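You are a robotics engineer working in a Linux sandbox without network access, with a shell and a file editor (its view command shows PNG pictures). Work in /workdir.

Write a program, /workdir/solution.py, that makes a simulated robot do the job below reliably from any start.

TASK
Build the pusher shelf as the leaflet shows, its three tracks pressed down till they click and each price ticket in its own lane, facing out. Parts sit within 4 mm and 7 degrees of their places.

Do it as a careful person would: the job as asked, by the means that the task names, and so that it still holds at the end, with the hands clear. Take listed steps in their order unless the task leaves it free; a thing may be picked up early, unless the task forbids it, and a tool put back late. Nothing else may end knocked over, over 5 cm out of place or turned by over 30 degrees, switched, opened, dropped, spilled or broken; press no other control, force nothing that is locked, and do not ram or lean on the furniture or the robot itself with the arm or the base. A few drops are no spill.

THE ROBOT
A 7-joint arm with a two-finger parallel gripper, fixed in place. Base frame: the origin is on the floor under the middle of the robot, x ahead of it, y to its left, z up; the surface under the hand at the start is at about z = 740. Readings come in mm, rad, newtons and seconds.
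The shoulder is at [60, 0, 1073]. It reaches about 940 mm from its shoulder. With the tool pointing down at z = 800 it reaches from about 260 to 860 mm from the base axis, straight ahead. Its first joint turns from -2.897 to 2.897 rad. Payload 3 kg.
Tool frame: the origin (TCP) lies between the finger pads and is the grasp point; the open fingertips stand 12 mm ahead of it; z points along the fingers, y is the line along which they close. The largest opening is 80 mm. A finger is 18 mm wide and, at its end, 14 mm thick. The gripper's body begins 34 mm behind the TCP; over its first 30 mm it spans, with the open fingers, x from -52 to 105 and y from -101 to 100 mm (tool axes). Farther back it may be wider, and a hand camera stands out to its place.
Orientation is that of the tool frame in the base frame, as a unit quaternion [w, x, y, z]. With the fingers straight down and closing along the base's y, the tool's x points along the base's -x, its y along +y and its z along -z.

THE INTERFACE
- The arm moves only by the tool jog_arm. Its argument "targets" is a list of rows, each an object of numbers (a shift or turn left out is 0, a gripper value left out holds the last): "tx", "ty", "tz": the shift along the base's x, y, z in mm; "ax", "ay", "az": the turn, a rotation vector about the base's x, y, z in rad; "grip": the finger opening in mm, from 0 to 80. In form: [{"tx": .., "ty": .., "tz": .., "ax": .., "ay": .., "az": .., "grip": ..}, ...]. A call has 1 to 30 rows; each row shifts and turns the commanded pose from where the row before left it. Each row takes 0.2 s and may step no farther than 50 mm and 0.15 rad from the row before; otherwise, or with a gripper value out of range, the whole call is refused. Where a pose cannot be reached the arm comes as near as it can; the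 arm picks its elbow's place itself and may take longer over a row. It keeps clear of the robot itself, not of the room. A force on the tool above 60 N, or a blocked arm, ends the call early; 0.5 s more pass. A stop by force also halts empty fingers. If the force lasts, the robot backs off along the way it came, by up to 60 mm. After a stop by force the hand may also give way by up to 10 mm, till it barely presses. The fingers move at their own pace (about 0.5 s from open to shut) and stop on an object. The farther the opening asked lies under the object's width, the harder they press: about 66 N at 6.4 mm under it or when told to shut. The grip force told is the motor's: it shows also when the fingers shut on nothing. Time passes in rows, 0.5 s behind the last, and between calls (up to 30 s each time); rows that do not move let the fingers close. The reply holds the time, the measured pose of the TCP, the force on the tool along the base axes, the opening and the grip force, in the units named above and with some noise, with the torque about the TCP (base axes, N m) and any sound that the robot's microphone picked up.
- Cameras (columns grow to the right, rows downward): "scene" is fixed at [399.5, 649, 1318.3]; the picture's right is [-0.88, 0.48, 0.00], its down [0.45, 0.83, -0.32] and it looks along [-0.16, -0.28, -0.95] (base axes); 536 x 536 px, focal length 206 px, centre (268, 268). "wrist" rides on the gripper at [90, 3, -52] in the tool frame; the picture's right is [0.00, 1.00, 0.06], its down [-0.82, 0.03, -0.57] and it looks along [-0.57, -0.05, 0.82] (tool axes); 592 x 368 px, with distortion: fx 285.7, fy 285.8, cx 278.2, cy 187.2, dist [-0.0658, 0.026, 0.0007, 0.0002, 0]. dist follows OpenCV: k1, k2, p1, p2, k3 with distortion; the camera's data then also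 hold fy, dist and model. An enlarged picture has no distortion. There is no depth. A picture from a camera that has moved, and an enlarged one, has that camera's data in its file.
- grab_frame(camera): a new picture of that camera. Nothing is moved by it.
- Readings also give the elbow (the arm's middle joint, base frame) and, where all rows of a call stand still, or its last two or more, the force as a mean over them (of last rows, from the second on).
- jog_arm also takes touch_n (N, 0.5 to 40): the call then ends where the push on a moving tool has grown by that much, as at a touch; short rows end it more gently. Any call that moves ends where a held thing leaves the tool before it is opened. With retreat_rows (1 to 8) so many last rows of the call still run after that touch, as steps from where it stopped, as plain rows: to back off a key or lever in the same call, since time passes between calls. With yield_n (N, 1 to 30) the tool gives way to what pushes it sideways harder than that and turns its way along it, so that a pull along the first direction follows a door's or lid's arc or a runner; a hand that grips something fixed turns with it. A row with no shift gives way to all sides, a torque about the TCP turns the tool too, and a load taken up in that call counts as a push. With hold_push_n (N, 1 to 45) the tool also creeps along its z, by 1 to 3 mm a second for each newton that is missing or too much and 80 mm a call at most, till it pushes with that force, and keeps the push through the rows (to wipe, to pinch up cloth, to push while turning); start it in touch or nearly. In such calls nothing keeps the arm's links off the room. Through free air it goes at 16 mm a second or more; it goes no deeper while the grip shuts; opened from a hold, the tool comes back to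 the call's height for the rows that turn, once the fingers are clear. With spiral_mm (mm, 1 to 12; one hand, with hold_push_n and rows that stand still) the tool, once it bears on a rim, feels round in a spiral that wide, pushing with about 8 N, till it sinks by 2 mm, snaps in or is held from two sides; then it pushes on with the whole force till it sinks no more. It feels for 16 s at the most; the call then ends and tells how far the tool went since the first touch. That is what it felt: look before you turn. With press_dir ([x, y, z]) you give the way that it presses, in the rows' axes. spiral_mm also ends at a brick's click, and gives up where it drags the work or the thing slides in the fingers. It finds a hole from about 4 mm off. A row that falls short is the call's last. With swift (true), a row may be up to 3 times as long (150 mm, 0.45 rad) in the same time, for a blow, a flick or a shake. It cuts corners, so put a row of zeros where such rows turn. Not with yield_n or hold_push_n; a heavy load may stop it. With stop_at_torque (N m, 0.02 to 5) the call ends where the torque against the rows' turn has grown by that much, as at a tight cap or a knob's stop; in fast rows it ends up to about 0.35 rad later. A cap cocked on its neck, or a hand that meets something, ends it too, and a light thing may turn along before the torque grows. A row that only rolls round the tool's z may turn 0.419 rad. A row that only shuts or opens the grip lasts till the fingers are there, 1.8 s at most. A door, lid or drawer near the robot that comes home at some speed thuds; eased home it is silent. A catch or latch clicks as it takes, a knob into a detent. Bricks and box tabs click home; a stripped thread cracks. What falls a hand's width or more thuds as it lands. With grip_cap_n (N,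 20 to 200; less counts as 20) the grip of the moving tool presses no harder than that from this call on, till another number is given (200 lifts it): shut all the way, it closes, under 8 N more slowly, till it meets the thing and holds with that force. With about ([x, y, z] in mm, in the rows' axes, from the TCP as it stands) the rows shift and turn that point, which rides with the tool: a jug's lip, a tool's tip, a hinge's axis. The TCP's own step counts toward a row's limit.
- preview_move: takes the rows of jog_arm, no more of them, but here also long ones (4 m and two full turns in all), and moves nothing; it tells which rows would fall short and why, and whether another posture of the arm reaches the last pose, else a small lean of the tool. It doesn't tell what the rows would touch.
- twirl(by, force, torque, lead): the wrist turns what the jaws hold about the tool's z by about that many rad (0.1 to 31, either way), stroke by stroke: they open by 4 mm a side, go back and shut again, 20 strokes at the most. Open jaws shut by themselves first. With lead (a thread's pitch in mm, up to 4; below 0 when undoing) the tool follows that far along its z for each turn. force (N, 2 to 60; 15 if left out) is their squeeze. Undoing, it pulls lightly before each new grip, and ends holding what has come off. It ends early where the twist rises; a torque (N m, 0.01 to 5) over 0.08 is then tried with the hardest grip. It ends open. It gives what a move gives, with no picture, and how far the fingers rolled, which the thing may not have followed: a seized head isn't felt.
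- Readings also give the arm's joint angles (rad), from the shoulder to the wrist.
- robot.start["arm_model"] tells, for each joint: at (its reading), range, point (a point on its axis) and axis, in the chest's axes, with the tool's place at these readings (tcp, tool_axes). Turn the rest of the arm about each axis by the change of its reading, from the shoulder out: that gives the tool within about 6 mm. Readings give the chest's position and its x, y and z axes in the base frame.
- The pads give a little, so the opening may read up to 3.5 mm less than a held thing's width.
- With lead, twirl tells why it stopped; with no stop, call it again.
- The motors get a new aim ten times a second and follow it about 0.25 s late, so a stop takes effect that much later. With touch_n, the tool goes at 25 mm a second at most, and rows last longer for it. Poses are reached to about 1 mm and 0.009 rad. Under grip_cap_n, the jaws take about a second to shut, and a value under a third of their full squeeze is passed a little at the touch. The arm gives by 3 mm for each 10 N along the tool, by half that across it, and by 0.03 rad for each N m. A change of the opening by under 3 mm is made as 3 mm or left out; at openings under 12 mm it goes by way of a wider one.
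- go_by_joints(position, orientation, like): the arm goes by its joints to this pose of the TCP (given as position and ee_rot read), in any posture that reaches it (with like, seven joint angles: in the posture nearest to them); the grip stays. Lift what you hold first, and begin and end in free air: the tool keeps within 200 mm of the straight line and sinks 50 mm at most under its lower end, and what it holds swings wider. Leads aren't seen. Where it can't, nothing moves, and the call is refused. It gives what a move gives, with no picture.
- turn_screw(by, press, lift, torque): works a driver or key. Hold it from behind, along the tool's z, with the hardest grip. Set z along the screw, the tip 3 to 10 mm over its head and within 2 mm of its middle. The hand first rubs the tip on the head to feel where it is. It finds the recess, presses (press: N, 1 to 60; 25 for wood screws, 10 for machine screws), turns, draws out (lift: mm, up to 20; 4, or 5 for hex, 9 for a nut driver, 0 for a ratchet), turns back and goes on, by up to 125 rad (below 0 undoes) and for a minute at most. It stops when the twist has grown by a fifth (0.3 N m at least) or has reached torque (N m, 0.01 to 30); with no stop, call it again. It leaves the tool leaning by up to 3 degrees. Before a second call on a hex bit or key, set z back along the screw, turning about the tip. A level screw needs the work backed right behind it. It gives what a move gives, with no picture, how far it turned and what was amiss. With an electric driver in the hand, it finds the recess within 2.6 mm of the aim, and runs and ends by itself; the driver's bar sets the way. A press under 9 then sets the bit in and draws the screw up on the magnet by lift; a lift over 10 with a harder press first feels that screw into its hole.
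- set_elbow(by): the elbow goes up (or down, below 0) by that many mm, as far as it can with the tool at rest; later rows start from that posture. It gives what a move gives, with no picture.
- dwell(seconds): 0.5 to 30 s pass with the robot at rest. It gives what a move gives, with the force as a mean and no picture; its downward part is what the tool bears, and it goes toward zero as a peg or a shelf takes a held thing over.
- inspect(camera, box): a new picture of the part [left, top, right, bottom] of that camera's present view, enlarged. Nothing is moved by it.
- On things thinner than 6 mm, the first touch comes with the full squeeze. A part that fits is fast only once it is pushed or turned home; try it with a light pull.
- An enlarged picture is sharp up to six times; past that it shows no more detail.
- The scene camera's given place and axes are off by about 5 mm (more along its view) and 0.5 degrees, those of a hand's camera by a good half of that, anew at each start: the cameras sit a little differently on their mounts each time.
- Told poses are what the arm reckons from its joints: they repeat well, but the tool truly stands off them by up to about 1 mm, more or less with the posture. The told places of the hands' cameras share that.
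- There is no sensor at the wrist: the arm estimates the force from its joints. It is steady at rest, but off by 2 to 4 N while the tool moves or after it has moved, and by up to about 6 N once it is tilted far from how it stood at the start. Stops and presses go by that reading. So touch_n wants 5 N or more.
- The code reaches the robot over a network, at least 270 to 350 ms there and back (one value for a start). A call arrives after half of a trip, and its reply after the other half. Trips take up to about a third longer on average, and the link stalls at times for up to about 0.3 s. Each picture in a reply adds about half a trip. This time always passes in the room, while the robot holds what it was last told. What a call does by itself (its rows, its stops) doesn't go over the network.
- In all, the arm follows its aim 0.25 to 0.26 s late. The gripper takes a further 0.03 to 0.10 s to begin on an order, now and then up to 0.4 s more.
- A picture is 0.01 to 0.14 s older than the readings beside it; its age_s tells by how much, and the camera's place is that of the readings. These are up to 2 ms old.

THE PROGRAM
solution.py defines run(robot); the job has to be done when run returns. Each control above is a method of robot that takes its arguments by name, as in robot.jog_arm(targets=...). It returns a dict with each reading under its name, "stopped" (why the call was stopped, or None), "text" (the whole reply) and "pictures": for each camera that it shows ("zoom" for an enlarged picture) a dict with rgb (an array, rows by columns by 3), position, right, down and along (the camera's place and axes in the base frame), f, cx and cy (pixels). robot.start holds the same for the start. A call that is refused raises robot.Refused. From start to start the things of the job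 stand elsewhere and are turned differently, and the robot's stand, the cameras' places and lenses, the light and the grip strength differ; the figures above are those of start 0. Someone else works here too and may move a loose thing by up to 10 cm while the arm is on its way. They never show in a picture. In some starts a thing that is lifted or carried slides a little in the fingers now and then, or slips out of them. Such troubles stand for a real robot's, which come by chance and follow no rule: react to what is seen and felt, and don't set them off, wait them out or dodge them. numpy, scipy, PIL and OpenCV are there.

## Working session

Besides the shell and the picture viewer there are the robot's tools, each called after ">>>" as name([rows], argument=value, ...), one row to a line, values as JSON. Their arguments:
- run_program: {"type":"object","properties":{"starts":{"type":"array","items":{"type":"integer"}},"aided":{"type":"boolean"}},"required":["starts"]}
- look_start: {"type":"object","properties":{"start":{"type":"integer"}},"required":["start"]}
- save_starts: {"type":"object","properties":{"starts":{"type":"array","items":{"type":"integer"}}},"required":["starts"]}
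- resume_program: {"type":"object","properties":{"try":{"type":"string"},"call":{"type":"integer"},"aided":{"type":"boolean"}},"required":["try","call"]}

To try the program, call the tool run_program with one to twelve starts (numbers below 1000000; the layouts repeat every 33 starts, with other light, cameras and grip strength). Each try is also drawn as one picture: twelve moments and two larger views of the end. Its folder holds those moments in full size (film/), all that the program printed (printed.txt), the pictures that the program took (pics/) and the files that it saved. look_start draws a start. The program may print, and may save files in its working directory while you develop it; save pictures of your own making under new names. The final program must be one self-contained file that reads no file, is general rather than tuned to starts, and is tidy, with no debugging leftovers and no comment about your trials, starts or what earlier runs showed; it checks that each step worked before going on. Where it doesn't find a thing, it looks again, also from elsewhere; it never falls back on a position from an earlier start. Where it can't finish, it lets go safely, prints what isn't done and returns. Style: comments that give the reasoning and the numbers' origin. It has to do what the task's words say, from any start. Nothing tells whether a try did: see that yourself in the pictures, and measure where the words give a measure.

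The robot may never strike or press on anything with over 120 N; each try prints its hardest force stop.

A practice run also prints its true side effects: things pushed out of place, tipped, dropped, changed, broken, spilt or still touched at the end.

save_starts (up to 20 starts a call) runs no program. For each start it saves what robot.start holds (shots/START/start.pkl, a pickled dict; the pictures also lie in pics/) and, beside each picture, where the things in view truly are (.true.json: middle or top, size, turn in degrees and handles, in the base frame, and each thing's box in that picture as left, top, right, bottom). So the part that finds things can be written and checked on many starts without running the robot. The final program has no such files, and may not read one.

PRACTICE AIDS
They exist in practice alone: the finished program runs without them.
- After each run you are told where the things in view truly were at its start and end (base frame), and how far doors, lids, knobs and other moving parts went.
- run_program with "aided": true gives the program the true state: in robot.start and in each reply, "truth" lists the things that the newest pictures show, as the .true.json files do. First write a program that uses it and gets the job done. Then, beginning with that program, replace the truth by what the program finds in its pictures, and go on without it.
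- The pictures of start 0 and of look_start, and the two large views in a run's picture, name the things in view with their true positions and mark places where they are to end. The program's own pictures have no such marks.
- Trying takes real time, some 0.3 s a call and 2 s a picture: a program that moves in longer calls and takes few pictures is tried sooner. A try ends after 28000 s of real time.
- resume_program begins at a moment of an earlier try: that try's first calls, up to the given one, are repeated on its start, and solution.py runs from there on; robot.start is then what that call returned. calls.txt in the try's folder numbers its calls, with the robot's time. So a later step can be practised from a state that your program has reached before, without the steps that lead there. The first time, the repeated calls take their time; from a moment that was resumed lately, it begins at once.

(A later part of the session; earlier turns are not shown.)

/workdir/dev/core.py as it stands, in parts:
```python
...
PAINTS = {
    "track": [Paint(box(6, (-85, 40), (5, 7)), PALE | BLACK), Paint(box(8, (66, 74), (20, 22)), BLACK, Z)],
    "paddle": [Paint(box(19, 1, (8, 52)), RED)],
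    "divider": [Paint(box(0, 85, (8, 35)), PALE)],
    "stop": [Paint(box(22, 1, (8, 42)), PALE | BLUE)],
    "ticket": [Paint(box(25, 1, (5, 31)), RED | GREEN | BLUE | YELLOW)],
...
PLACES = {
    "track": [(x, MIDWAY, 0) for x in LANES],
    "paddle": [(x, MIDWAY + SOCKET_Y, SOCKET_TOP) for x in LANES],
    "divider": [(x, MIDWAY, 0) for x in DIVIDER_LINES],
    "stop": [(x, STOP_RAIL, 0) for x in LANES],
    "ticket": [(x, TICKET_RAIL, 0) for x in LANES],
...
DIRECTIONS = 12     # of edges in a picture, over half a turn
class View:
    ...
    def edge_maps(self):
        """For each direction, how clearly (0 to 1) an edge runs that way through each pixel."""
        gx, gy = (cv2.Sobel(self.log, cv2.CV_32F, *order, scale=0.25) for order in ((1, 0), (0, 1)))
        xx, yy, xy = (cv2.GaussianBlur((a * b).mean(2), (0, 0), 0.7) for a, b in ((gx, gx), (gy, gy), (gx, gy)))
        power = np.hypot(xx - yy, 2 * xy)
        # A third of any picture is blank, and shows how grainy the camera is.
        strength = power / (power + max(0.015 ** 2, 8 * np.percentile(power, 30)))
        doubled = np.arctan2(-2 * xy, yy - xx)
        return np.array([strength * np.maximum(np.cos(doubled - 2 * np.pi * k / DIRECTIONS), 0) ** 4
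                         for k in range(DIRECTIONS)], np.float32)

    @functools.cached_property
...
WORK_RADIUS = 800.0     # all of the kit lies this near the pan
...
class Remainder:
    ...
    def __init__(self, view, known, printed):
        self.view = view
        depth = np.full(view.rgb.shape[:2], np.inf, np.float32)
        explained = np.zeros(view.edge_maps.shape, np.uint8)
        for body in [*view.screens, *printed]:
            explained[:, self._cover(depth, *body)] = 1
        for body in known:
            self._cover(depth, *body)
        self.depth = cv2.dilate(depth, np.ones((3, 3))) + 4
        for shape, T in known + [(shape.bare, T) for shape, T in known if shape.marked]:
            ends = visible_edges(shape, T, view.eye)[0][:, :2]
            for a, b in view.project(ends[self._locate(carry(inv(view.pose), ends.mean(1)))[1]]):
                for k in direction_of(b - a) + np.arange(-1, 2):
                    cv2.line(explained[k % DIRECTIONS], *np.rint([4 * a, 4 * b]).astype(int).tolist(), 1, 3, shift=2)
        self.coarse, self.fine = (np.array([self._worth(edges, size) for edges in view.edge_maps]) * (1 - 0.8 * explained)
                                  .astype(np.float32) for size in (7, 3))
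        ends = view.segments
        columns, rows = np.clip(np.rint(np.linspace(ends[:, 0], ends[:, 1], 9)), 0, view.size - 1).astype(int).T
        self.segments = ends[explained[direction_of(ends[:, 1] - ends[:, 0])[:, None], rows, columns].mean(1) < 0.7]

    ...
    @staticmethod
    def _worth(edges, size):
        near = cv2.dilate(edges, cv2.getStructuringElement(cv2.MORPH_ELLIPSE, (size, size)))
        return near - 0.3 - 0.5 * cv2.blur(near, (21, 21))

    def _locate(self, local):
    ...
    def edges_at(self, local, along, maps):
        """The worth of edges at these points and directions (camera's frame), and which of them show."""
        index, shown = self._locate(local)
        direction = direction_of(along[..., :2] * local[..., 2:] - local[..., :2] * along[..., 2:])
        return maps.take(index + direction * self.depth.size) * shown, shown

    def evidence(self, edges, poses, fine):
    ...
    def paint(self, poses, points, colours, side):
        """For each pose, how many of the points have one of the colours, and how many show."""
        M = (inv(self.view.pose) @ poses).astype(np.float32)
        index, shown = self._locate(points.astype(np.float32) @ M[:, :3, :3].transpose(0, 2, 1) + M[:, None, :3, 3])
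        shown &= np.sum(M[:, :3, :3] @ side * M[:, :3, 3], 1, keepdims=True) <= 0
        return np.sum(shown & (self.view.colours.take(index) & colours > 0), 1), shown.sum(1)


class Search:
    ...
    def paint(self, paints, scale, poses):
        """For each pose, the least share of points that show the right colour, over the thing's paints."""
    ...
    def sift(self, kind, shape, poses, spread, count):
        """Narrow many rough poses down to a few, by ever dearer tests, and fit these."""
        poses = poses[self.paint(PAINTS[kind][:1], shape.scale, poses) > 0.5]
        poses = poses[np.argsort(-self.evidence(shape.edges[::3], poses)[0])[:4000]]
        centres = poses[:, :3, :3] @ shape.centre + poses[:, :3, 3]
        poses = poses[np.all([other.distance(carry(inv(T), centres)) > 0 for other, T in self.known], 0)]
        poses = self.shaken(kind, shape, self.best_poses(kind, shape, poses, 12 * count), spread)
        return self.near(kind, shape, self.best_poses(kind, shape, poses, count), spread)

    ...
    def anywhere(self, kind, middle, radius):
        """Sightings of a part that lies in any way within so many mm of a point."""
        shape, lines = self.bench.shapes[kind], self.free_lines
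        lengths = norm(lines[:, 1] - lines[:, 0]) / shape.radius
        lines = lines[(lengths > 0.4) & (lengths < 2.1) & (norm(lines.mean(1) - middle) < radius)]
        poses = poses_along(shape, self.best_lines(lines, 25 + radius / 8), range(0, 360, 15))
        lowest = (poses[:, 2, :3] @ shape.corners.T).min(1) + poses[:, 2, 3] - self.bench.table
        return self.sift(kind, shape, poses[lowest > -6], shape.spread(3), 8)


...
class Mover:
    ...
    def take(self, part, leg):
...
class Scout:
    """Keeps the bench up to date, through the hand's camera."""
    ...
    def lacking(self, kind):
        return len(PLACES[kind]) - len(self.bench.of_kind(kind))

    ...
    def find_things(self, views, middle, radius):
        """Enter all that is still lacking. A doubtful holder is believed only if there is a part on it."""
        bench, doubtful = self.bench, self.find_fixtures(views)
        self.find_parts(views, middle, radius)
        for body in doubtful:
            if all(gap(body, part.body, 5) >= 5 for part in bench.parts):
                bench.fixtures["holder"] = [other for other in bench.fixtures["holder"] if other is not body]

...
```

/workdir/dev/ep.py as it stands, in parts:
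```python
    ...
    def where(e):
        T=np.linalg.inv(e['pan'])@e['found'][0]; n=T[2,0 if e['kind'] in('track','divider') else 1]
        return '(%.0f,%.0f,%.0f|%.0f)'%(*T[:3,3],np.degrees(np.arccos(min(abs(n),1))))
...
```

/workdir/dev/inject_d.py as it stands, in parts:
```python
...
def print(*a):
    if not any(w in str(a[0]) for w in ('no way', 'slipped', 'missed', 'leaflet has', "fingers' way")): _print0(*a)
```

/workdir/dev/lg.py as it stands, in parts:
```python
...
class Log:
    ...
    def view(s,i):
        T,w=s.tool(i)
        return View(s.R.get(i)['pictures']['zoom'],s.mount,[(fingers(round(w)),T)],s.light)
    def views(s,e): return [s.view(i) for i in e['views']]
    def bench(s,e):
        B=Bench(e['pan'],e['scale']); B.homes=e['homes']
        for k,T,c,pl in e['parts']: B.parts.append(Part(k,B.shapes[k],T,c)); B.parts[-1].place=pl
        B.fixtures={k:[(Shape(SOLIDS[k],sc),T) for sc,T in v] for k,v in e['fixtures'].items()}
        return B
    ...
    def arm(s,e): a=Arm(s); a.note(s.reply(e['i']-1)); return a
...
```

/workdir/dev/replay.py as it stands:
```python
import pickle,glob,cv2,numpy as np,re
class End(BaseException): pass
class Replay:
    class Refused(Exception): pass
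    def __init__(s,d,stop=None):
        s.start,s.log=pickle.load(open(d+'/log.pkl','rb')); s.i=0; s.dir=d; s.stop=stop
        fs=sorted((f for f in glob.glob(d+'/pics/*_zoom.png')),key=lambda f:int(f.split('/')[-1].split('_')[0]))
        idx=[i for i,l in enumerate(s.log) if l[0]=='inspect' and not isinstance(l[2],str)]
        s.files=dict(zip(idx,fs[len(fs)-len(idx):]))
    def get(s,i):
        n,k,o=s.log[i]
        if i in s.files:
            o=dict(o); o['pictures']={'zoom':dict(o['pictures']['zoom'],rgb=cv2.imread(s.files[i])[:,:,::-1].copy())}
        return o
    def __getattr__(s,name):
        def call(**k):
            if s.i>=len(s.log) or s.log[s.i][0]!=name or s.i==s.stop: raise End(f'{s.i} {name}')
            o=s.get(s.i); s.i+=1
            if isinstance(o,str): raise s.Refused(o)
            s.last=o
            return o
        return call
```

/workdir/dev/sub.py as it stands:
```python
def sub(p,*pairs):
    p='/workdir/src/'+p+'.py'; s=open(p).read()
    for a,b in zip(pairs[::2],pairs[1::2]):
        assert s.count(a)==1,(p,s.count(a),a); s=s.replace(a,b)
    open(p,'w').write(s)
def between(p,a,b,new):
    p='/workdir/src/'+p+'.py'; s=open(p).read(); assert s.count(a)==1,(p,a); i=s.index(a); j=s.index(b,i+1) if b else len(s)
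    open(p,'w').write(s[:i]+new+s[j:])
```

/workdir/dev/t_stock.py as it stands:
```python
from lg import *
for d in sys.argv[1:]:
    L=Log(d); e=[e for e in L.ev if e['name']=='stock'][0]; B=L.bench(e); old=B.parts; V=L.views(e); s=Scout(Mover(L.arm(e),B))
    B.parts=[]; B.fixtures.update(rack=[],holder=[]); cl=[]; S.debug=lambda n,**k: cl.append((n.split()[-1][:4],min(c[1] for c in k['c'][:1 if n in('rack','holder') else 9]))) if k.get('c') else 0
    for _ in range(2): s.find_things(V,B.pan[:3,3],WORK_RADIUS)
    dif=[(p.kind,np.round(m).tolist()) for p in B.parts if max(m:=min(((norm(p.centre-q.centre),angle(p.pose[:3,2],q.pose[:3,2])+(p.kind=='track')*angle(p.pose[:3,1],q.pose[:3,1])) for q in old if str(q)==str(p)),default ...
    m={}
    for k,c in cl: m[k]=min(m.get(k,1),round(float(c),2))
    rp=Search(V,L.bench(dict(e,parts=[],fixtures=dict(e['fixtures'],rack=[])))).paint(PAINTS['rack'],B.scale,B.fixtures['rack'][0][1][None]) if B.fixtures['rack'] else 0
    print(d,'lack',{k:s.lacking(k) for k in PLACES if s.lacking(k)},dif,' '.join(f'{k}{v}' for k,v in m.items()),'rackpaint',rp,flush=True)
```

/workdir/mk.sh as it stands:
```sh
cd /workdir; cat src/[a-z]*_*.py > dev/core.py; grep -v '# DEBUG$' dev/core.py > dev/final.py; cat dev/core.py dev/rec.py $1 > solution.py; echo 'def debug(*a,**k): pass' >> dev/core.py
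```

>>> run_program(starts=[225,226,227,228,229,230])

```text
start 225: the program ran to its end; ended at 1244 s after 568 calls; force stops 0; side effects: none; picture: runs/020_start225/film.png
truly, at the start (base frame, mm): lane divider middle [435.0, 608.0, 790.0], turned 130.0 degrees; lane divider middle [413.0, 633.0, 790.0], turned 130.0 degrees; lane divider middle [392.0, 658.0, 790.0], turned 130.0 degrees; lane divider middle [371.0, 683.0, 790.0], turned 130.0 degrees; pusher paddle middle [725.0, 39.0, 781.0], turned -41.0 degrees; pusher paddle middle [663.0, 94.0, 781.0], turned -41.0 degrees; pusher paddle middle [601.0, 148.0, 781.0], turned -47.0 degrees; lane stop middle [824.0, 80.0, 777.0], turned -49.0 degrees; lane stop middle [770.0, 143.0, 777.0], turned -49.0 degrees; lane stop middle [716.0, 205.0, 777.0], turned -49.0 degrees; chuck price ticket middle [517.0, 78.0, 769.0], turned 130.0 degrees; lean price ticket middle [571.0, 15.0, 769.0], turned 130.0 degrees; round price ticket middle [464.0, 142.0, 769.0], turned 130.0 degrees; pusher track middle [307.0, 758.0, 764.0], turned 130.0 degrees; pusher track middle [280.0, 853.0, 758.0], turned 130.0 degrees; ticket holder middle [517.0, 78.0, 749.0], turned -50.0 degrees
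truly, at the end (base frame, mm): lane divider middle [647.0, 393.0, 794.0], turned -4.0 degrees; lane divider middle [568.0, 398.0, 794.0], turned -4.0 degrees; lane divider middle [490.0, 403.0, 794.0], turned -4.0 degrees; lane divider middle [411.0, 408.0, 794.0], turned -4.0 degrees; pusher paddle middle [612.0, 461.0, 807.0], turned -4.0 degrees; pusher paddle middle [533.0, 466.0, 807.0], turned -4.0 degrees; pusher paddle middle [454.0, 471.0, 807.0], turned -4.0 degrees; lane stop middle [601.0, 285.0, 780.0], turned -4.0 degrees; lane stop middle [522.0, 290.0, 780.0], turned -4.0 degrees; lane stop middle [443.0, 295.0, 780.0], turned 176.0 degrees; chuck price ticket middle [441.0, 269.0, 772.0], turned -4.0 degrees; lean price ticket middle [520.0, 264.0, 772.0], turned -4.0 degrees; round price ticket middle [598.0, 259.0, 772.0], turned -3.0 degrees; pusher track middle [607.0, 395.0, 768.0], turned -4.0 degrees; pusher track middle [450.0, 405.0, 768.0], turned -4.0 degrees; pusher track middle [529.0, 400.0, 768.0], turned -4.0 degrees
The leaflet has the tickets, from the left: red, green, blue
The shelf is built.
real 945 cpu 87

start 226: the program ran to its end; ended at 1491 s after 665 calls; force stops 0; side effects: none; picture: runs/020_start226/film.png
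truly, at the start (base frame, mm): lane divider middle [636.0, 349.0, 802.0], turned 101.0 degrees; lane divider middle [629.0, 385.0, 802.0], turned 101.0 degrees; lane divider middle [622.0, 421.0, 802.0], turned 101.0 degrees; lane divider middle [616.0, 457.0, 802.0], turned 101.0 degrees; pusher paddle middle [678.0, -46.0, 792.0], turned 92.0 degrees; pusher paddle middle [682.0, -138.0, 792.0], turned 89.0 degrees; pusher paddle middle [687.0, -230.0, 792.0], turned 93.0 degrees; lane stop middle [606.0, -107.0, 787.0], turned 95.0 degrees; lane stop middle [614.0, -199.0, 787.0], turned 95.0 degrees; lane stop middle [622.0, -291.0, 787.0], turned 95.0 degrees; chuck price ticket middle [796.0, -178.0, 779.0], turned 97.0 degrees; lean price ticket middle [807.0, -269.0, 779.0], turned 95.0 degrees; round price ticket middle [784.0, -87.0, 779.0], turned 97.0 degrees; pusher track middle [799.0, 323.0, 760.0], turned -168.0 degrees; pusher track middle [595.0, 564.0, 773.0], turned 101.0 degrees; pusher track middle [619.0, 686.0, 760.0], turned -78.0 degrees
truly, at the end (base frame, mm): lane divider middle [702.0, 46.0, 806.0], turned -79.0 degrees; lane divider middle [686.0, 132.0, 806.0], turned -79.0 degrees; lane divider middle [669.0, 218.0, 806.0], turned -79.0 degrees; lane divider middle [652.0, 304.0, 806.0], turned -79.0 degrees; pusher paddle middle [732.0, 275.0, 821.0], turned -80.0 degrees; pusher paddle middle [748.0, 189.0, 821.0], turned 101.0 degrees; pusher paddle middle [766.0, 103.0, 821.0], turned -79.0 degrees; lane stop middle [540.0, 237.0, 791.0], turned 101.0 degrees; lane stop middle [557.0, 151.0, 791.0], turned 101.0 degrees; lane stop middle [573.0, 65.0, 791.0], turned 101.0 degrees; chuck price ticket middle [511.0, 232.0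, 782.0], turned -79.0 degrees; lean price ticket middle [528.0, 145.0, 782.0], turned -79.0 degrees; round price ticket middle [545.0, 60.0, 782.0], turned -79.0 degrees; pusher track middle [660.0, 261.0, 777.0], turned -79.0 degrees; pusher track middle [677.0, 175.0, 777.0], turned -79.0 degrees; pusher track middle [694.0, 89.0, 777.0], turned -79.0 degrees
The leaflet has the tickets, from the left: red, green, blue
track: the hand has no way to bring it to its place
track: something is in the fingers' way
The shelf is built.
real 1112 cpu 128

start 227: the program did not end by itself; ended at 84 s after 44 calls; force stops 0; side effects: none; picture: runs/020_start227/film.png
truly, at the start (base frame, mm): lane divider middle [349.0, 632.0, 792.0], turned 131.0 degrees; lane divider middle [327.0, 657.0, 792.0], turned 131.0 degrees; lane divider middle [305.0, 683.0, 792.0], turned 131.0 degrees; lane divider middle [283.0, 708.0, 792.0], turned 131.0 degrees; pusher paddle middle [655.0, 394.0, 783.0], turned 143.0 degrees; pusher paddle middle [723.0, 343.0, 783.0], turned 148.0 degrees; pusher paddle middle [790.0, 292.0, 783.0], turned 137.0 degrees; lane stop middle [567.0, 56.0, 778.0], turned -58.0 degrees; lane stop middle [523.0, 128.0, 778.0], turned -58.0 degrees; lane stop middle [478.0, 199.0, 778.0], turned -58.0 degrees; chuck price ticket middle [665.0, 241.0, 771.0], turned -34.0 degrees; round price ticket middle [595.0, 288.0, 771.0], turned 146.0 degrees; lean price ticket middle [735.0, 194.0, 771.0], turned 146.0 degrees; pusher track middle [252.0, 744.0, 765.0], turned 131.0 degrees; pusher track middle [162.0, 745.0, 765.0], turned 136.0 degrees; pusher track middle [24.0, 783.0, 754.0], turned -39.0 degrees
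truly, at the end (base frame, mm): lane divider middle [349.0, 632.0, 792.0], turned 131.0 degrees; lane divider middle [327.0, 657.0, 792.0], turned 131.0 degrees; lane divider middle [305.0, 683.0, 792.0], turned 131.0 degrees; lane divider middle [283.0, 708.0, 792.0], turned 131.0 degrees; pusher paddle middle [655.0, 394.0, 783.0], turned 143.0 degrees; pusher paddle middle [723.0, 343.0, 783.0], turned 148.0 degrees; pusher paddle middle [790.0, 292.0, 783.0], turned 137.0 degrees; lane stop middle [567.0, 56.0, 778.0], turned -58.0 degrees; lane stop middle [523.0, 128.0, 778.0], turned -58.0 degrees; lane stop middle [478.0, 199.0, 778.0], turned -58.0 degrees; chuck price ticket middle [665.0, 241.0, 771.0], turned -34.0 degrees; round price ticket middle [595.0, 288.0, 771.0], turned 146.0 degrees; lean price ticket middle [735.0, 194.0, 771.0], turned 146.0 degrees; pusher track middle [252.0, 744.0, 765.0], turned 131.0 degrees; pusher track middle [162.0, 745.0, 765.0], turned 136.0 degrees; pusher track middle [24.0, 783.0, 754.0], turned -39.0 degrees
The leaflet has the tickets, from the left: red, blue, green

start 228: the program ran to its end; ended at 1350 s after 599 calls; force stops 0; side effects: none; picture: runs/020_start228/film.png
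truly, at the start (base frame, mm): lane divider middle [418.0, 578.0, 801.0], turned 126.0 degrees; lane divider middle [398.0, 604.0, 801.0], turned 126.0 degrees; lane divider middle [379.0, 631.0, 801.0], turned 126.0 degrees; lane divider middle [359.0, 658.0, 801.0], turned 126.0 degrees; pusher paddle middle [519.0, 106.0, 792.0], turned 123.0 degrees; pusher paddle middle [564.0, 35.0, 792.0], turned 123.0 degrees; pusher paddle middle [610.0, -35.0, 792.0], turned 123.0 degrees; lane stop middle [594.0, 224.0, 788.0], turned 140.0 degrees; lane stop middle [659.0, 170.0, 788.0], turned 140.0 degrees; lane stop middle [723.0, 117.0, 788.0], turned 138.0 degrees; chuck price ticket middle [774.0, 223.0, 780.0], turned 123.0 degrees; round price ticket middle [728.0, 294.0, 780.0], turned 123.0 degrees; lean price ticket middle [819.0, 153.0, 780.0], turned 122.0 degrees; pusher track middle [331.0, 696.0, 775.0], turned 126.0 degrees; pusher track middle [161.0, 791.0, 763.0], turned -48.0 degrees; pusher track middle [314.0, 781.0, 775.0], turned 118.0 degrees
truly, at the end (base frame, mm): lane divider middle [525.0, 288.0, 805.0], turned -49.0 degrees; lane divider middle [472.0, 348.0, 805.0], turned -49.0 degrees; lane divider middle [421.0, 408.0, 805.0], turned -49.0 degrees; lane divider middle [369.0, 468.0, 805.0], turned -49.0 degrees; pusher paddle middle [445.0, 481.0, 819.0], turned -49.0 degrees; pusher paddle middle [497.0, 422.0, 819.0], turned 131.0 degrees; pusher paddle middle [548.0, 361.0, 819.0], turned 131.0 degrees; lane stop middle [309.0, 365.0, 791.0], turned -49.0 degrees; lane stop middle [362.0, 305.0, 791.0], turned -49.0 degrees; lane stop middle [414.0, 245.0, 791.0], turned 131.0 degrees; chuck price ticket middle [290.0,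 347.0, 783.0], turned -49.0 degrees; round price ticket middle [341.0, 287.0, 783.0], turned -49.0 degrees; lean price ticket middle [394.0, 227.0, 783.0], turned -49.0 degrees; pusher track middle [394.0, 438.0, 779.0], turned -49.0 degrees; pusher track middle [446.0, 378.0, 779.0], turned -49.0 degrees; pusher track middle [499.0, 317.0, 779.0], turned -49.0 degrees
The leaflet has the tickets, from the left: red, blue, green
stop: it slipped out of the fingers
The shelf is built.
real 1039 cpu 100

start 229: the program ran to its end; ended at 1262 s after 589 calls; force stops 0; side effects: none; picture: runs/020_start229/film.png
truly, at the start (base frame, mm): lane divider middle [502.0, 391.0, 791.0], turned 100.0 degrees; lane divider middle [496.0, 423.0, 791.0], turned 100.0 degrees; lane divider middle [490.0, 456.0, 791.0], turned 100.0 degrees; lane divider middle [485.0, 489.0, 791.0], turned 100.0 degrees; pusher paddle middle [648.0, -252.0, 782.0], turned 97.0 degrees; pusher paddle middle [629.0, -170.0, 782.0], turned -77.0 degrees; pusher paddle middle [610.0, -88.0, 782.0], turned -77.0 degrees; lane stop middle [788.0, -163.0, 777.0], turned -67.0 degrees; lane stop middle [755.0, -87.0, 777.0], turned -67.0 degrees; lane stop middle [722.0, -10.0, 777.0], turned -67.0 degrees; chuck price ticket middle [503.0, -154.0, 770.0], turned 86.0 degrees; round price ticket middle [509.0, -71.0, 770.0], turned 88.0 degrees; lean price ticket middle [497.0, -238.0, 770.0], turned 86.0 degrees; pusher track middle [526.0, 569.0, 764.0], turned -72.0 degrees; pusher track middle [504.0, 737.0, 753.0], turned -72.0 degrees; pusher track middle [459.0, 638.0, 764.0], turned 100.0 degrees
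truly, at the end (base frame, mm): lane divider middle [693.0, 72.0, 795.0], turned -63.0 degrees; lane divider middle [656.0, 142.0, 795.0], turned -63.0 degrees; lane divider middle [620.0, 214.0, 795.0], turned -63.0 degrees; lane divider middle [583.0, 284.0, 795.0], turned -63.0 degrees; pusher paddle middle [734.0, 138.0, 808.0], turned 116.0 degrees; pusher paddle middle [697.0, 208.0, 808.0], turned -63.0 degrees; pusher paddle middle [660.0, 279.0, 808.0], turned -63.0 degrees; lane stop middle [575.0, 56.0, 781.0], turned -63.0 degrees; lane stop middle [539.0, 127.0, 781.0], turned 117.0 degrees; lane stop middle [502.0, 197.0, 781.0], turned 118.0 degrees; chuck price ticket middle [478.0, 185.0, 773.0], turned -63.0 degrees; round price ticket middle [515.0, 114.0, 773.0], turned -62.0 degrees; lean price ticket middle [551.0, 43.0, 773.0], turned -62.0 degrees; pusher track middle [674.0, 107.0, 768.0], turned -63.0 degrees; pusher track middle [601.0, 249.0, 768.0], turned -63.0 degrees; pusher track middle [638.0, 178.0, 768.0], turned -63.0 degrees
The leaflet has the tickets, from the left: red, blue, green
The shelf is built.
real 967 cpu 95

start 230: the program ran to its end; ended at 1234 s after 580 calls; force stops 0; side effects: none; picture: runs/020_start230/film.png
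truly, at the start (base frame, mm): lane divider middle [544.0, 246.0, 792.0], turned 115.0 degrees; lane divider middle [529.0, 277.0, 792.0], turned 115.0 degrees; lane divider middle [515.0, 308.0, 792.0], turned 115.0 degrees; lane divider middle [501.0, 339.0, 792.0], turned 115.0 degrees; pusher paddle middle [435.0, -188.0, 783.0], turned 105.0 degrees; pusher paddle middle [457.0, -271.0, 783.0], turned -80.0 degrees; pusher paddle middle [479.0, -354.0, 783.0], turned 105.0 degrees; lane stop middle [536.0, -158.0, 778.0], turned 106.0 degrees; lane stop middle [559.0, -241.0, 778.0], turned 106.0 degrees; lane stop middle [583.0, -324.0, 778.0], turned 106.0 degrees; chuck price ticket middle [709.0, -245.0, 770.0], turned 98.0 degrees; round price ticket middle [697.0, -159.0, 770.0], turned 98.0 degrees; lean price ticket middle [721.0, -330.0, 770.0], turned 98.0 degrees; pusher track middle [480.0, 384.0, 765.0], turned 115.0 degrees; pusher track middle [425.0, 412.0, 765.0], turned -66.0 degrees; pusher track middle [419.0, 541.0, 758.0], turned 114.0 degrees
truly, at the end (base frame, mm): lane divider middle [604.0, -76.0, 796.0], turned -80.0 degrees; lane divider middle [589.0, 5.0, 796.0], turned -80.0 degrees; lane divider middle [574.0, 85.0, 796.0], turned -80.0 degrees; lane divider middle [560.0, 166.0, 796.0], turned -80.0 degrees; pusher paddle middle [634.0, 138.0, 810.0], turned -80.0 degrees; pusher paddle middle [648.0, 58.0, 810.0], turned 100.0 degrees; pusher paddle middle [664.0, -23.0, 810.0], turned 100.0 degrees; lane stop middle [454.0, 105.0, 781.0], turned 101.0 degrees; lane stop middle [468.0, 24.0, 781.0], turned -80.0 degrees; lane stop middle [483.0, -56.0, 781.0], turned 100.0 degrees; chuck price ticket middle [427.0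, 100.0, 774.0], turned -80.0 degrees; round price ticket middle [441.0, 19.0, 774.0], turned -80.0 degrees; lean price ticket middle [456.0, -62.0, 774.0], turned -80.0 degrees; pusher track middle [567.0, 126.0, 769.0], turned -80.0 degrees; pusher track middle [581.0, 45.0, 769.0], turned -80.0 degrees; pusher track middle [596.0, -36.0, 769.0], turned -80.0 degrees
The leaflet has the tickets, from the left: red, blue, green
The shelf is built.
real 967 cpu 103
```

```bash
cd /workdir; ls runs/020_start227; tail -3 runs/020_start227/printed.txt runs/020_start227/calls.txt; dmesg 2>/dev/null | grep -i -E "oom|killed" | tail -4; free -m; nproc; cat dev/rec.py
```

```text
calls.txt
film
film.png
pics
printed.txt
solution.py
               total        used        free      shared  buff/cache   available
Mem:            3984         325        3678          13         205        3659
Swap:              0           0           0
2


# ---- development only: records every call for offline replay ----
import pickle as _pickle, time as _time, traceback as _tb
np.set_printoptions(precision=1, suppress=True, linewidth=250)
def tw(A, B): return twist_between(np.eye(4), inv(A) @ B) * [1, 1, 1, 57.3, 57.3, 57.3]
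_EV = []; _G = {}; _TXT = []
def _fmt(v):
    if isinstance(v, (float, np.floating)): return '%.0f' % v if abs(v) > 20 else '%.2f' % v
    if isinstance(v, (list, tuple)): return '(' + ','.join(map(_fmt, v)) + ')'
    if isinstance(v, np.ndarray): return '[' + ' '.join('%.1f' % x for x in v) + ']'
    return str(v)
def debug(name, **k):
    if name == 'builder': _G['b'] = k['builder']; return
    B = _G['b'].bench
    if 'view' in k: k['views'] = [k.pop('view')]
    if 'views' in k: k['views'] = [v.index for v in k['views']]
    if 'found' in k: k['found'] = [f.pose for f in k['found']]
    k.pop('bodies', None)
    if k.get('way'):
        w = k['way']; k['legs'] = [(a[3], b[3], b[1].pose) for a, b in zip(w[::2], w[1::2])]
        k['way'] = ' '.join('%s%.0f:%.0f>%.0f%s(%.0f)' % ('~' if 0 < a[0] < 3 else '', a[2].width, angle(a[3][:3, 2], -Z), angle(b[3][:3, 2], -Z), 's' if b[1].slotted else 'f', a[4] + b[4]) for a, b in zip(w[::2], w[1::2]))
    load = _G['b'].mover.load
    _EV.append(dict(k, name=name, i=len(_REC.log), pan=B.pan, scale=B.scale, mount=_G['b'].arm.mount.copy(), load=load and load.kind,
                    parts=[(p.kind, p.pose, p.colour, p.place) for p in B.parts], homes={a: list(b) for a, b in B.homes.items()},
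                    fixtures={a: [(s.scale, T) for s, T in b] for a, b in B.fixtures.items()}))
    _TXT.append('%d@%d %s ' % (len(_EV) - 1, len(_REC.log), name) + ' '.join('%s=%s' % (a, _fmt(b)) for a, b in k.items() if a not in ('views', 'found', 'T', 'T0', 'prior', 'legs', 'spot', 'radius')))
_picture = Arm.picture
def _pic(self, *a):
    v = _picture(self, *a); v.index = len(_REC.log) - 1; return v
Arm.picture = _pic
class _Rec:
    def __init__(s, robot):
        s._r = robot; s.start = robot.start; s.Refused = robot.Refused; s.log = []
    def __getattr__(s, name):
        f = getattr(s._r, name)
        def call(**k):
            try: o = f(**k)
            except s._r.Refused as e:
                s.log.append((name, k, str(e))); raise
            c = dict(o); c['pictures'] = {n: {a: b for a, b in p.items() if a != 'rgb'} for n, p in o.get('pictures', {}).items()}
            s.log.append((name, k, c)); s.last = o
            if 'limit' in (o.get('stopped') or ''): debug('FORCE', why=o['stopped'][:75])
            return o
        return call
_run = run
def run(robot):
    global _REC
    r = _REC = _Rec(robot); t = _time.time(); c = _time.process_time()
    try: _run(r)
    except Exception: print(_tb.format_exc()[-700:])
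    finally:
        _pickle.dump((robot.start, r.log), open('log.pkl', 'wb')); _pickle.dump(_EV, open('ev.pkl', 'wb')); open('ev.txt', 'w').write('\n'.join(_TXT) + '\n')
        print('real %.0f cpu %.0f' % (_time.time() - t, _time.process_time() - c))tail: option used in invalid context -- 3
```

```bash
cd /workdir; python dev/ep.py 20; cat > /tmp/m.py <<'E'
import sys,resource,tracemalloc; sys.path.insert(0,'dev')
from lg import *
rss=lambda: resource.getrusage(0).ru_maxrss//1024
L=Log(sys.argv[1]); e=[e for e in L.ev if e['name']=='stock'][0]; B=L.bench(e); V=L.views(e); s=Scout(Mover(L.arm(e),B))
B.parts=[]; B.fixtures.update(rack=[],holder=[]); print('start',rss(),len(V),V[0].rgb.shape); tracemalloc.start(); t=time.process_time()
def dbg(n,**k):
    print(n[-7:],[x>>20 for x in tracemalloc.get_traced_memory()],end=' '); tracemalloc.reset_peak()
S.debug=dbg
s.find_things(V,B.pan[:3,3],WORK_RADIUS); print('\nrss',rss(),'cpu',time.process_time()-t,{k:s.lacking(k) for k in PLACES})
E
python /tmp/m.py 20:228
```

```text
== runs/020_start225
== runs/020_start226
  37[None] !hand has no  40[~29:12>12s(2)] t1/29 lo0 OK
  55[None] DRAG20 62[13:24>24f(6) 20:38>52f(6) 20:0>0s(0)] t-1/12 69[20:36>60f(8) 20:0>0s(0)] t13/42 !thing is in  74[20:39>52f(9) 20:0>0s(0)] t1/20 81[20:0>0s(0)] t-1/20 lo1 OK
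== runs/020_start228
  147[5:0>0s(0)] t-0/4 152Hsto(3,-118,6|90) 154[57:19>12s(4)] t0/56 lo-1 OK
== runs/020_start229
  136[5:0>0s(0)] t-1/4 140slid[-3,0,3,0,6,0] lo10 sp10 lo10 sp3 146L(-79,-92,-0|89) OK
== runs/020_start230
start 160 9 (373, 592, 3)
rack [283, 334] holder [283, 516] holder [283, 516] holder [283, 516] divider [283, 326]  paddle [283, 516]  ticket [283, 516] nd stop [283, 516] d track [283, 516] d track [283, 588] d track [283, 584] 
rss 766 cpu 91.123138405 {'track': 0, 'paddle': 0, 'divider': 0, 'stop': 0, 'ticket': 0}
```

```bash
cd /workdir; cat > /tmp/e.py <<'E'
from sub import *
sub('c_fit','''"""For each direction, how clearly (0 to 1) an edge runs that way through each pixel."""''',
'''"""For each direction, how clearly an edge runs that way through each pixel: in percent, so that a byte holds it."""''',
'''        strength = power / (power + max(''','''        strength = 100 * power / (power + max(''',
'''        return np.array([strength * np.maximum(np.cos(doubled - 2 * np.pi * k / DIRECTIONS), 0) ** 4
                         for k in range(DIRECTIONS)], np.float32)
''','''        return np.array([np.rint(strength * np.maximum(np.cos(doubled - 2 * np.pi * k / DIRECTIONS), 0) ** 4).astype(np.uint8)
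                         for k in range(DIRECTIONS)])
''')
sub('d2_search','''        self.coarse, self.fine = (np.array([self._worth(edges, size) for edges in view.edge_maps]) * (1 - 0.8 * explained)
                                  .astype(np.float32) for size in (7, 3))
''','''        self.coarse, self.fine = (np.array([self._worth(*maps, size) for maps in zip(view.edge_maps, explained)]) for size in (7, 3))
''','''    def _worth(edges, size):
''','''    def _worth(edges, explained, size):
''','''        return near - 0.3 - 0.5 * cv2.blur(near, (21, 21))
''','''        worth = cv2.addWeighted(near, 1, cv2.blur(near, (21, 21)), -0.5, -30, dtype=cv2.CV_8S)
        return np.where(explained, (worth + 2) // 5, worth)
''','''        return maps.take(index + direction * self.depth.size) * shown, shown
''','''        return (maps.take(index + direction * self.depth.size) * shown).astype(np.float32) / 100, shown
''')
E
cd dev; PYTHONPATH=. python /tmp/e.py; cd ..; sh mk.sh; python /tmp/m.py 20:228; time python dev/t_stock.py 19:223 20:226 20:228 20:229
```

```text
start 160 9 (373, 592, 3)
rack [78, 129] holder [78, 137] holder [78, 137] holder [78, 137] divider [78, 86]  paddle [78, 137]  ticket [78, 137] nd stop [78, 137] d track [78, 137] d track [78, 248] d track [78, 243] 
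rss 424 cpu 88.382947641 {'track': 0, 'paddle': 0, 'divider': 0, 'stop': 0, 'ticket': 0}
19:223 lack {} [('paddle', [999, 0]), ('paddle', [999, 0]), ('paddle', [999, 0])] rack0.17 hold0.26 divi0.21 padd0.27 tick0.23 stop0.19 trac0.21 rackpaint [1.5]
20:226 lack {} [] rack0.18 hold0.26 divi0.21 padd0.25 tick0.22 stop0.18 trac0.18 rackpaint [2.]
20:228 lack {} [] rack0.17 hold0.26 divi0.19 padd0.23 tick0.2 stop0.22 trac0.2 rackpaint [1.5]
20:229 lack {} [] rack0.14 hold0.24 divi0.14 padd0.22 tick0.18 stop0.2 trac0.16 rackpaint [1.6]
real	2m32.457s
user	3m14.096s
sys	0m1.342s
```

```bash
cd /workdir; cat > /tmp/e.py <<'E'
from sub import *
sub('d2_search','''        poses = poses[self.paint(PAINTS[kind][:1], shape.scale, poses) > 0.5]
''','''        chunks = np.array_split(poses, len(poses) // 20000 + 1)
        poses = np.vstack([chunk[self.paint(PAINTS[kind][:1], shape.scale, chunk) > 0.5] for chunk in chunks])
''','(poses[:, 2, :3] @ shape.corners.T).min(1)','(poses[:, 2, :3] @ shape.corners.T.astype(np.float32)).min(1)')
E
cd dev; PYTHONPATH=. python /tmp/e.py; cd ..; sh mk.sh dev/inject_d.py; python /tmp/m.py 20:228 | tail -1; cat dev/inject_d.py
```

```text
rss 356 cpu 86.43120599299999 {'track': 0, 'paddle': 0, 'divider': 0, 'stop': 0, 'ticket': 0}

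# ---- development only: lets parts go in mid-haul ----
_INJ = dict(divider=3)
_debug0 = debug; _S = {}
def debug(name, **k):
    _debug0(name, **k)
    if name == 'builder':
        rng = _S['rng'] = np.random.default_rng(int(k['builder'].arm.camera['f'] * 10))
        _S['when'] = {kind: set(rng.choice(len(PLACES[kind]), n, replace=False).tolist()) for kind, n in _INJ.items()}; _S['seen'] = []
    if name == 'haul':
        p = _G['b'].mover.load
        if p not in _S['seen']:
            n = sum(q.kind == p.kind for q in _S['seen']); _S['seen'].append(p)
            if n in _S['when'].get(p.kind, ()): _S['row'] = int(_S['rng'].uniform(0.05, 0.98) * k['n'])
_get0 = _Rec.__getattr__
def _get(s, name):
    f = _get0(s, name)
    def call(**k):
        if name == 'jog_arm' and 'row' in _S:
            rows = k['targets'] = [dict(r) for r in k['targets']]
            if _S['row'] < len(rows):
                i = _S.pop('row'); rows[i]['grip'] = float(min(_G['b'].arm.opening + 14, 80)); del rows[i + 5:]
                f(**k); _debug0('INJECT')
                return dict(f(targets=[{'grip': 0.0}]), stopped='left the tool')
            _S['row'] -= len(rows)
        return f(**k)
    return call
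_Rec.__getattr__ = _get
def _build(self):
    s = self.scout; s.find_pan(self.scene); s.find_leaflet(); self.lanes = s.read_leaflet(); s.take_stock()
    for kind in list(PLACES)[:3]: self.fit_all(kind)
Builder.build = _build
_print0 = print
def print(*a):
    if not any(w in str(a[0]) for w in ('no way', 'slipped', 'missed', 'leaflet has', "fingers' way")): _print0(*a)
```

```bash
cd /workdir; sed -i 's/_INJ = dict(divider=3)/_INJ = dict(divider=2)/' dev/inject_d.py; sh mk.sh dev/inject_d.py
```

```text
(no output)
```

>>> run_program(starts=[218,220,221,227,229])

```text
start 218: the program ran to its end; ended at 1191 s after 541 calls; force stops 0; side effects: none; picture: runs/021_start218/film.png
truly, at the start (base frame, mm): lane divider middle [626.0, 173.0, 805.0], turned 84.0 degrees; lane divider middle [630.0, 208.0, 805.0], turned 84.0 degrees; lane divider middle [634.0, 244.0, 805.0], turned 84.0 degrees; lane divider middle [638.0, 279.0, 805.0], turned 84.0 degrees; pusher paddle middle [715.0, -222.0, 795.0], turned 85.0 degrees; pusher paddle middle [707.0, -311.0, 795.0], turned 85.0 degrees; pusher paddle middle [699.0, -400.0, 795.0], turned 85.0 degrees; lane stop middle [438.0, -255.0, 790.0], turned 81.0 degrees; lane stop middle [424.0, -344.0, 790.0], turned 81.0 degrees; lane stop middle [411.0, -432.0, 790.0], turned 81.0 degrees; chuck price ticket middle [562.0, -325.0, 782.0], turned 95.0 degrees; round price ticket middle [554.0, -236.0, 782.0], turned 95.0 degrees; lean price ticket middle [570.0, -415.0, 782.0], turned 95.0 degrees; pusher track middle [643.0, 330.0, 776.0], turned 84.0 degrees; pusher track middle [649.0, 386.0, 776.0], turned 84.0 degrees; pusher track middle [715.0, 486.0, 769.0], turned 84.0 degrees
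truly, at the end (base frame, mm): lane divider middle [616.0, -47.0, 809.0], turned -96.0 degrees; lane divider middle [608.0, -135.0, 809.0], turned -96.0 degrees; lane divider middle [633.0, 251.0, 804.0], turned 83.0 degrees; lane divider middle [636.0, 272.0, 804.0], turned 83.0 degrees; pusher paddle middle [699.0, 75.0, 823.0], turned 84.0 degrees; pusher paddle middle [691.0, -10.0, 823.0], turned -96.0 degrees; pusher paddle middle [683.0, -96.0, 823.0], turned -96.0 degrees; lane stop middle [438.0, -255.0, 790.0], turned 81.0 degrees; lane stop middle [424.0, -344.0, 790.0], turned 81.0 degrees; lane stop middle [411.0, -432.0, 790.0], turned 81.0 degrees; chuck price ticket middle [562.0, -325.0, 782.0], turned 95.0 degrees; round price ticket middle [554.0, -236.0, 782.0], turned 95.0 degrees; lean price ticket middle [570.0, -415.0, 782.0], turned 95.0 degrees; pusher track middle [620.0, -4.0, 780.0], turned -95.0 degrees; pusher track middle [628.0, 81.0, 780.0], turned -96.0 degrees; pusher track middle [612.0, -89.0, 780.0], turned -95.0 degrees
Not done: 2 divider(s) not fitted; 3 stop(s) not fitted; 3 ticket(s) not fitted
real 680 cpu 105

start 220: the program ran to its end; ended at 1641 s after 695 calls; force stops 1, the hardest at 60 N; side effects: none; picture: runs/021_start220/film.png
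truly, at the start (base frame, mm): lane divider middle [683.0, 214.0, 793.0], turned 96.0 degrees; lane divider middle [679.0, 251.0, 793.0], turned 96.0 degrees; lane divider middle [674.0, 287.0, 793.0], turned 96.0 degrees; lane divider middle [670.0, 324.0, 793.0], turned 96.0 degrees; pusher paddle middle [544.0, -193.0, 783.0], turned 88.0 degrees; pusher paddle middle [541.0, -286.0, 783.0], turned 88.0 degrees; pusher paddle middle [539.0, -380.0, 783.0], turned 84.0 degrees; lane stop middle [787.0, -220.0, 778.0], turned 100.0 degrees; lane stop middle [803.0, -312.0, 778.0], turned 100.0 degrees; lane stop middle [819.0, -404.0, 778.0], turned 97.0 degrees; chuck price ticket middle [685.0, -285.0, 769.0], turned -91.0 degrees; round price ticket middle [684.0, -192.0, 769.0], turned 91.0 degrees; lean price ticket middle [687.0, -379.0, 769.0], turned 91.0 degrees; pusher track middle [664.0, 377.0, 764.0], turned 96.0 degrees; pusher track middle [658.0, 435.0, 764.0], turned 96.0 degrees; pusher track middle [671.0, 568.0, 756.0], turned 96.0 degrees
truly, at the end (base frame, mm): lane divider middle [717.0, -101.0, 797.0], turned -86.0 degrees; lane divider middle [656.0, -29.0, 773.0], turned -91.0 degrees; lane divider middle [703.0, 81.0, 797.0], turned -86.0 degrees; lane divider middle [696.0, 165.0, 797.0], turned -86.0 degrees; pusher paddle middle [773.0, 127.0, 812.0], turned -85.0 degrees; pusher paddle middle [780.0, 38.0, 812.0], turned -86.0 degrees; pusher paddle middle [787.0, -51.0, 812.0], turned -86.0 degrees; lane stop middle [787.0, -220.0, 778.0], turned 100.0 degrees; lane stop middle [803.0, -312.0, 778.0], turned 100.0 degrees; lane stop middle [819.0, -404.0, 778.0], turned 97.0 degrees; chuck price ticket middle [685.0, -285.0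, 769.0], turned -91.0 degrees; round price ticket middle [684.0, -192.0, 769.0], turned 91.0 degrees; lean price ticket middle [687.0, -379.0, 769.0], turned 91.0 degrees; pusher track middle [706.0, 32.0, 768.0], turned -86.0 degrees; pusher track middle [699.0, 121.0, 768.0], turned -85.0 degrees; pusher track middle [713.0, -56.0, 768.0], turned -86.0 degrees
Not done: 1 divider(s) not fitted; 3 stop(s) not fitted; 3 ticket(s) not fitted
real 932 cpu 155

start 221: the program ran to its end; ended at 2055 s after 809 calls; force stops 0; side effects: lane divider1 on the floor; picture: runs/021_start221/film.png
truly, at the start (base frame, mm): lane divider middle [588.0, -145.0, 786.0], turned 42.0 degrees; lane divider middle [614.0, -122.0, 786.0], turned -138.0 degrees; lane divider middle [640.0, -98.0, 786.0], turned 42.0 degrees; lane divider middle [666.0, -75.0, 786.0], turned 42.0 degrees; pusher paddle middle [300.0, -467.0, 777.0], turned -107.0 degrees; pusher paddle middle [267.0, -549.0, 777.0], turned 64.0 degrees; pusher paddle middle [234.0, -631.0, 777.0], turned 68.0 degrees; lane stop middle [63.0, -513.0, 772.0], turned -144.0 degrees; lane stop middle [135.0, -461.0, 772.0], turned -144.0 degrees; lane stop middle [207.0, -410.0, 772.0], turned -144.0 degrees; chuck price ticket middle [423.0, -583.0, 764.0], turned 52.0 degrees; lean price ticket middle [314.0, -722.0, 764.0], turned -128.0 degrees; round price ticket middle [368.0, -652.0, 764.0], turned 52.0 degrees; pusher track middle [703.0, -41.0, 758.0], turned 42.0 degrees; pusher track middle [744.0, -4.0, 758.0], turned 42.0 degrees; pusher track middle [808.0, 124.0, 751.0], turned 42.0 degrees
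truly, at the end (base frame, mm): lane divider middle [387.0, -390.0, 790.0], turned -131.0 degrees; lane divider middle [167.0, 266.0, 24.0], turned 48.0 degrees; lane divider middle [444.0, -324.0, 790.0], turned -131.0 degrees; lane divider middle [497.0, -263.0, 790.0], turned -131.0 degrees; pusher paddle middle [577.0, -276.0, 805.0], turned -131.0 degrees; pusher paddle middle [522.0, -340.0, 805.0], turned -131.0 degrees; pusher paddle middle [467.0, -405.0, 805.0], turned -130.0 degrees; lane stop middle [63.0, -513.0, 772.0], turned -144.0 degrees; lane stop middle [135.0, -461.0, 772.0], turned -144.0 degrees; lane stop middle [207.0, -410.0, 772.0], turned -144.0 degrees; chuck price ticket middle [423.0, -583.0, 764.0], turned 52.0 degrees; lean price ticket middle [314.0, -722.0, 764.0], turned -128.0 degrees; round price ticket middle [368.0, -652.0, 764.0], turned 52.0 degrees; pusher track middle [469.0, -295.0, 762.0], turned -131.0 degrees; pusher track middle [524.0, -231.0, 762.0], turned -131.0 degrees; pusher track middle [414.0, -359.0, 762.0], turned -131.0 degrees
divider: it is out of sight
divider: it is out of sight
divider: it is out of sight
divider: it is out of sight
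divider: it is out of sight
divider: it is out of sight
divider: it is out of sight
divider: it is out of sight
Not done: 1 divider(s) not fitted; 3 stop(s) not fitted; 3 ticket(s) not fitted
real 1402 cpu 462

start 227: the program ran to its end; ended at 1579 s after 659 calls; force stops 1, the hardest at 60 N; side effects: none; picture: runs/021_start227/film.png
truly, at the start (base frame, mm): lane divider middle [349.0, 632.0, 792.0], turned 131.0 degrees; lane divider middle [327.0, 657.0, 792.0], turned 131.0 degrees; lane divider middle [305.0, 683.0, 792.0], turned 131.0 degrees; lane divider middle [283.0, 708.0, 792.0], turned 131.0 degrees; pusher paddle middle [655.0, 394.0, 783.0], turned 143.0 degrees; pusher paddle middle [723.0, 343.0, 783.0], turned 148.0 degrees; pusher paddle middle [790.0, 292.0, 783.0], turned 137.0 degrees; lane stop middle [567.0, 56.0, 778.0], turned -58.0 degrees; lane stop middle [523.0, 128.0, 778.0], turned -58.0 degrees; lane stop middle [478.0, 199.0, 778.0], turned -58.0 degrees; chuck price ticket middle [665.0, 241.0, 771.0], turned -34.0 degrees; round price ticket middle [595.0, 288.0, 771.0], turned 146.0 degrees; lean price ticket middle [735.0, 194.0, 771.0], turned 146.0 degrees; pusher track middle [252.0, 744.0, 765.0], turned 131.0 degrees; pusher track middle [162.0, 745.0, 765.0], turned 136.0 degrees; pusher track middle [24.0, 783.0, 754.0], turned -39.0 degrees
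truly, at the end (base frame, mm): lane divider middle [364.0, 616.0, 784.0], turned 122.0 degrees; lane divider middle [452.0, 370.0, 796.0], turned -62.0 degrees; lane divider middle [298.0, 480.0, 777.0], turned -172.0 degrees; lane divider middle [415.0, 438.0, 796.0], turned -62.0 degrees; pusher paddle middle [418.0, 576.0, 810.0], turned -62.0 degrees; pusher paddle middle [456.0, 505.0, 810.0], turned -62.0 degrees; pusher paddle middle [562.0, 415.0, 765.0], turned -108.0 degrees; lane stop middle [567.0, 56.0, 778.0], turned -58.0 degrees; lane stop middle [523.0, 128.0, 778.0], turned -58.0 degrees; lane stop middle [478.0, 199.0, 778.0], turned -58.0 degrees; chuck price ticket middle [665.0, 241.0, 771.0], turned -34.0 degrees; round price ticket middle [595.0, 288.0, 771.0], turned 146.0 degrees; lean price ticket middle [735.0, 194.0, 771.0], turned 146.0 degrees; pusher track middle [397.0, 473.0, 769.0], turned -62.0 degrees; pusher track middle [435.0, 402.0, 769.0], turned -62.0 degrees; pusher track middle [359.0, 545.0, 769.0], turned -62.0 degrees
divider: it is out of sight
divider: it can't be made out
Not done: 3 divider(s) not fitted; 3 stop(s) not fitted; 3 ticket(s) not fitted
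real 1019 cpu 282

start 229: the program ran to its end; ended at 1180 s after 562 calls; force stops 0; side effects: none; picture: runs/021_start229/film.png
truly, at the start (base frame, mm): lane divider middle [502.0, 391.0, 791.0], turned 100.0 degrees; lane divider middle [496.0, 423.0, 791.0], turned 100.0 degrees; lane divider middle [490.0, 456.0, 791.0], turned 100.0 degrees; lane divider middle [485.0, 489.0, 791.0], turned 100.0 degrees; pusher paddle middle [648.0, -252.0, 782.0], turned 97.0 degrees; pusher paddle middle [629.0, -170.0, 782.0], turned -77.0 degrees; pusher paddle middle [610.0, -88.0, 782.0], turned -77.0 degrees; lane stop middle [788.0, -163.0, 777.0], turned -67.0 degrees; lane stop middle [755.0, -87.0, 777.0], turned -67.0 degrees; lane stop middle [722.0, -10.0, 777.0], turned -67.0 degrees; chuck price ticket middle [503.0, -154.0, 770.0], turned 86.0 degrees; round price ticket middle [509.0, -71.0, 770.0], turned 88.0 degrees; lean price ticket middle [497.0, -238.0, 770.0], turned 86.0 degrees; pusher track middle [526.0, 569.0, 764.0], turned -72.0 degrees; pusher track middle [504.0, 737.0, 753.0], turned -72.0 degrees; pusher track middle [459.0, 638.0, 764.0], turned 100.0 degrees
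truly, at the end (base frame, mm): lane divider middle [699.0, 72.0, 795.0], turned -62.0 degrees; lane divider middle [660.0, 145.0, 795.0], turned -62.0 degrees; lane divider middle [491.0, 463.0, 791.0], turned 100.0 degrees; lane divider middle [486.0, 482.0, 791.0], turned 100.0 degrees; pusher paddle middle [700.0, 211.0, 808.0], turned -63.0 degrees; pusher paddle middle [662.0, 282.0, 808.0], turned -63.0 degrees; chuck price ticket middle [503.0, -154.0, 770.0], turned 86.0 degrees; round price ticket middle [509.0, -71.0, 770.0], turned 88.0 degrees; lean price ticket middle [497.0, -238.0, 770.0], turned 86.0 degrees; pusher track middle [604.0, 251.0, 768.0], turned -62.0 degrees; pusher track middle [641.0, 180.0, 768.0], turned -62.0 degrees; divider holder middle [481.0, 517.0, 749.0], turned -80.0 degrees; shelf pan middle [622.0, 170.0, 751.0], turned -62.0 degrees
Not done: 2 divider(s) not fitted; 3 stop(s) not fitted; 3 ticket(s) not fitted
real 706 cpu 119
```

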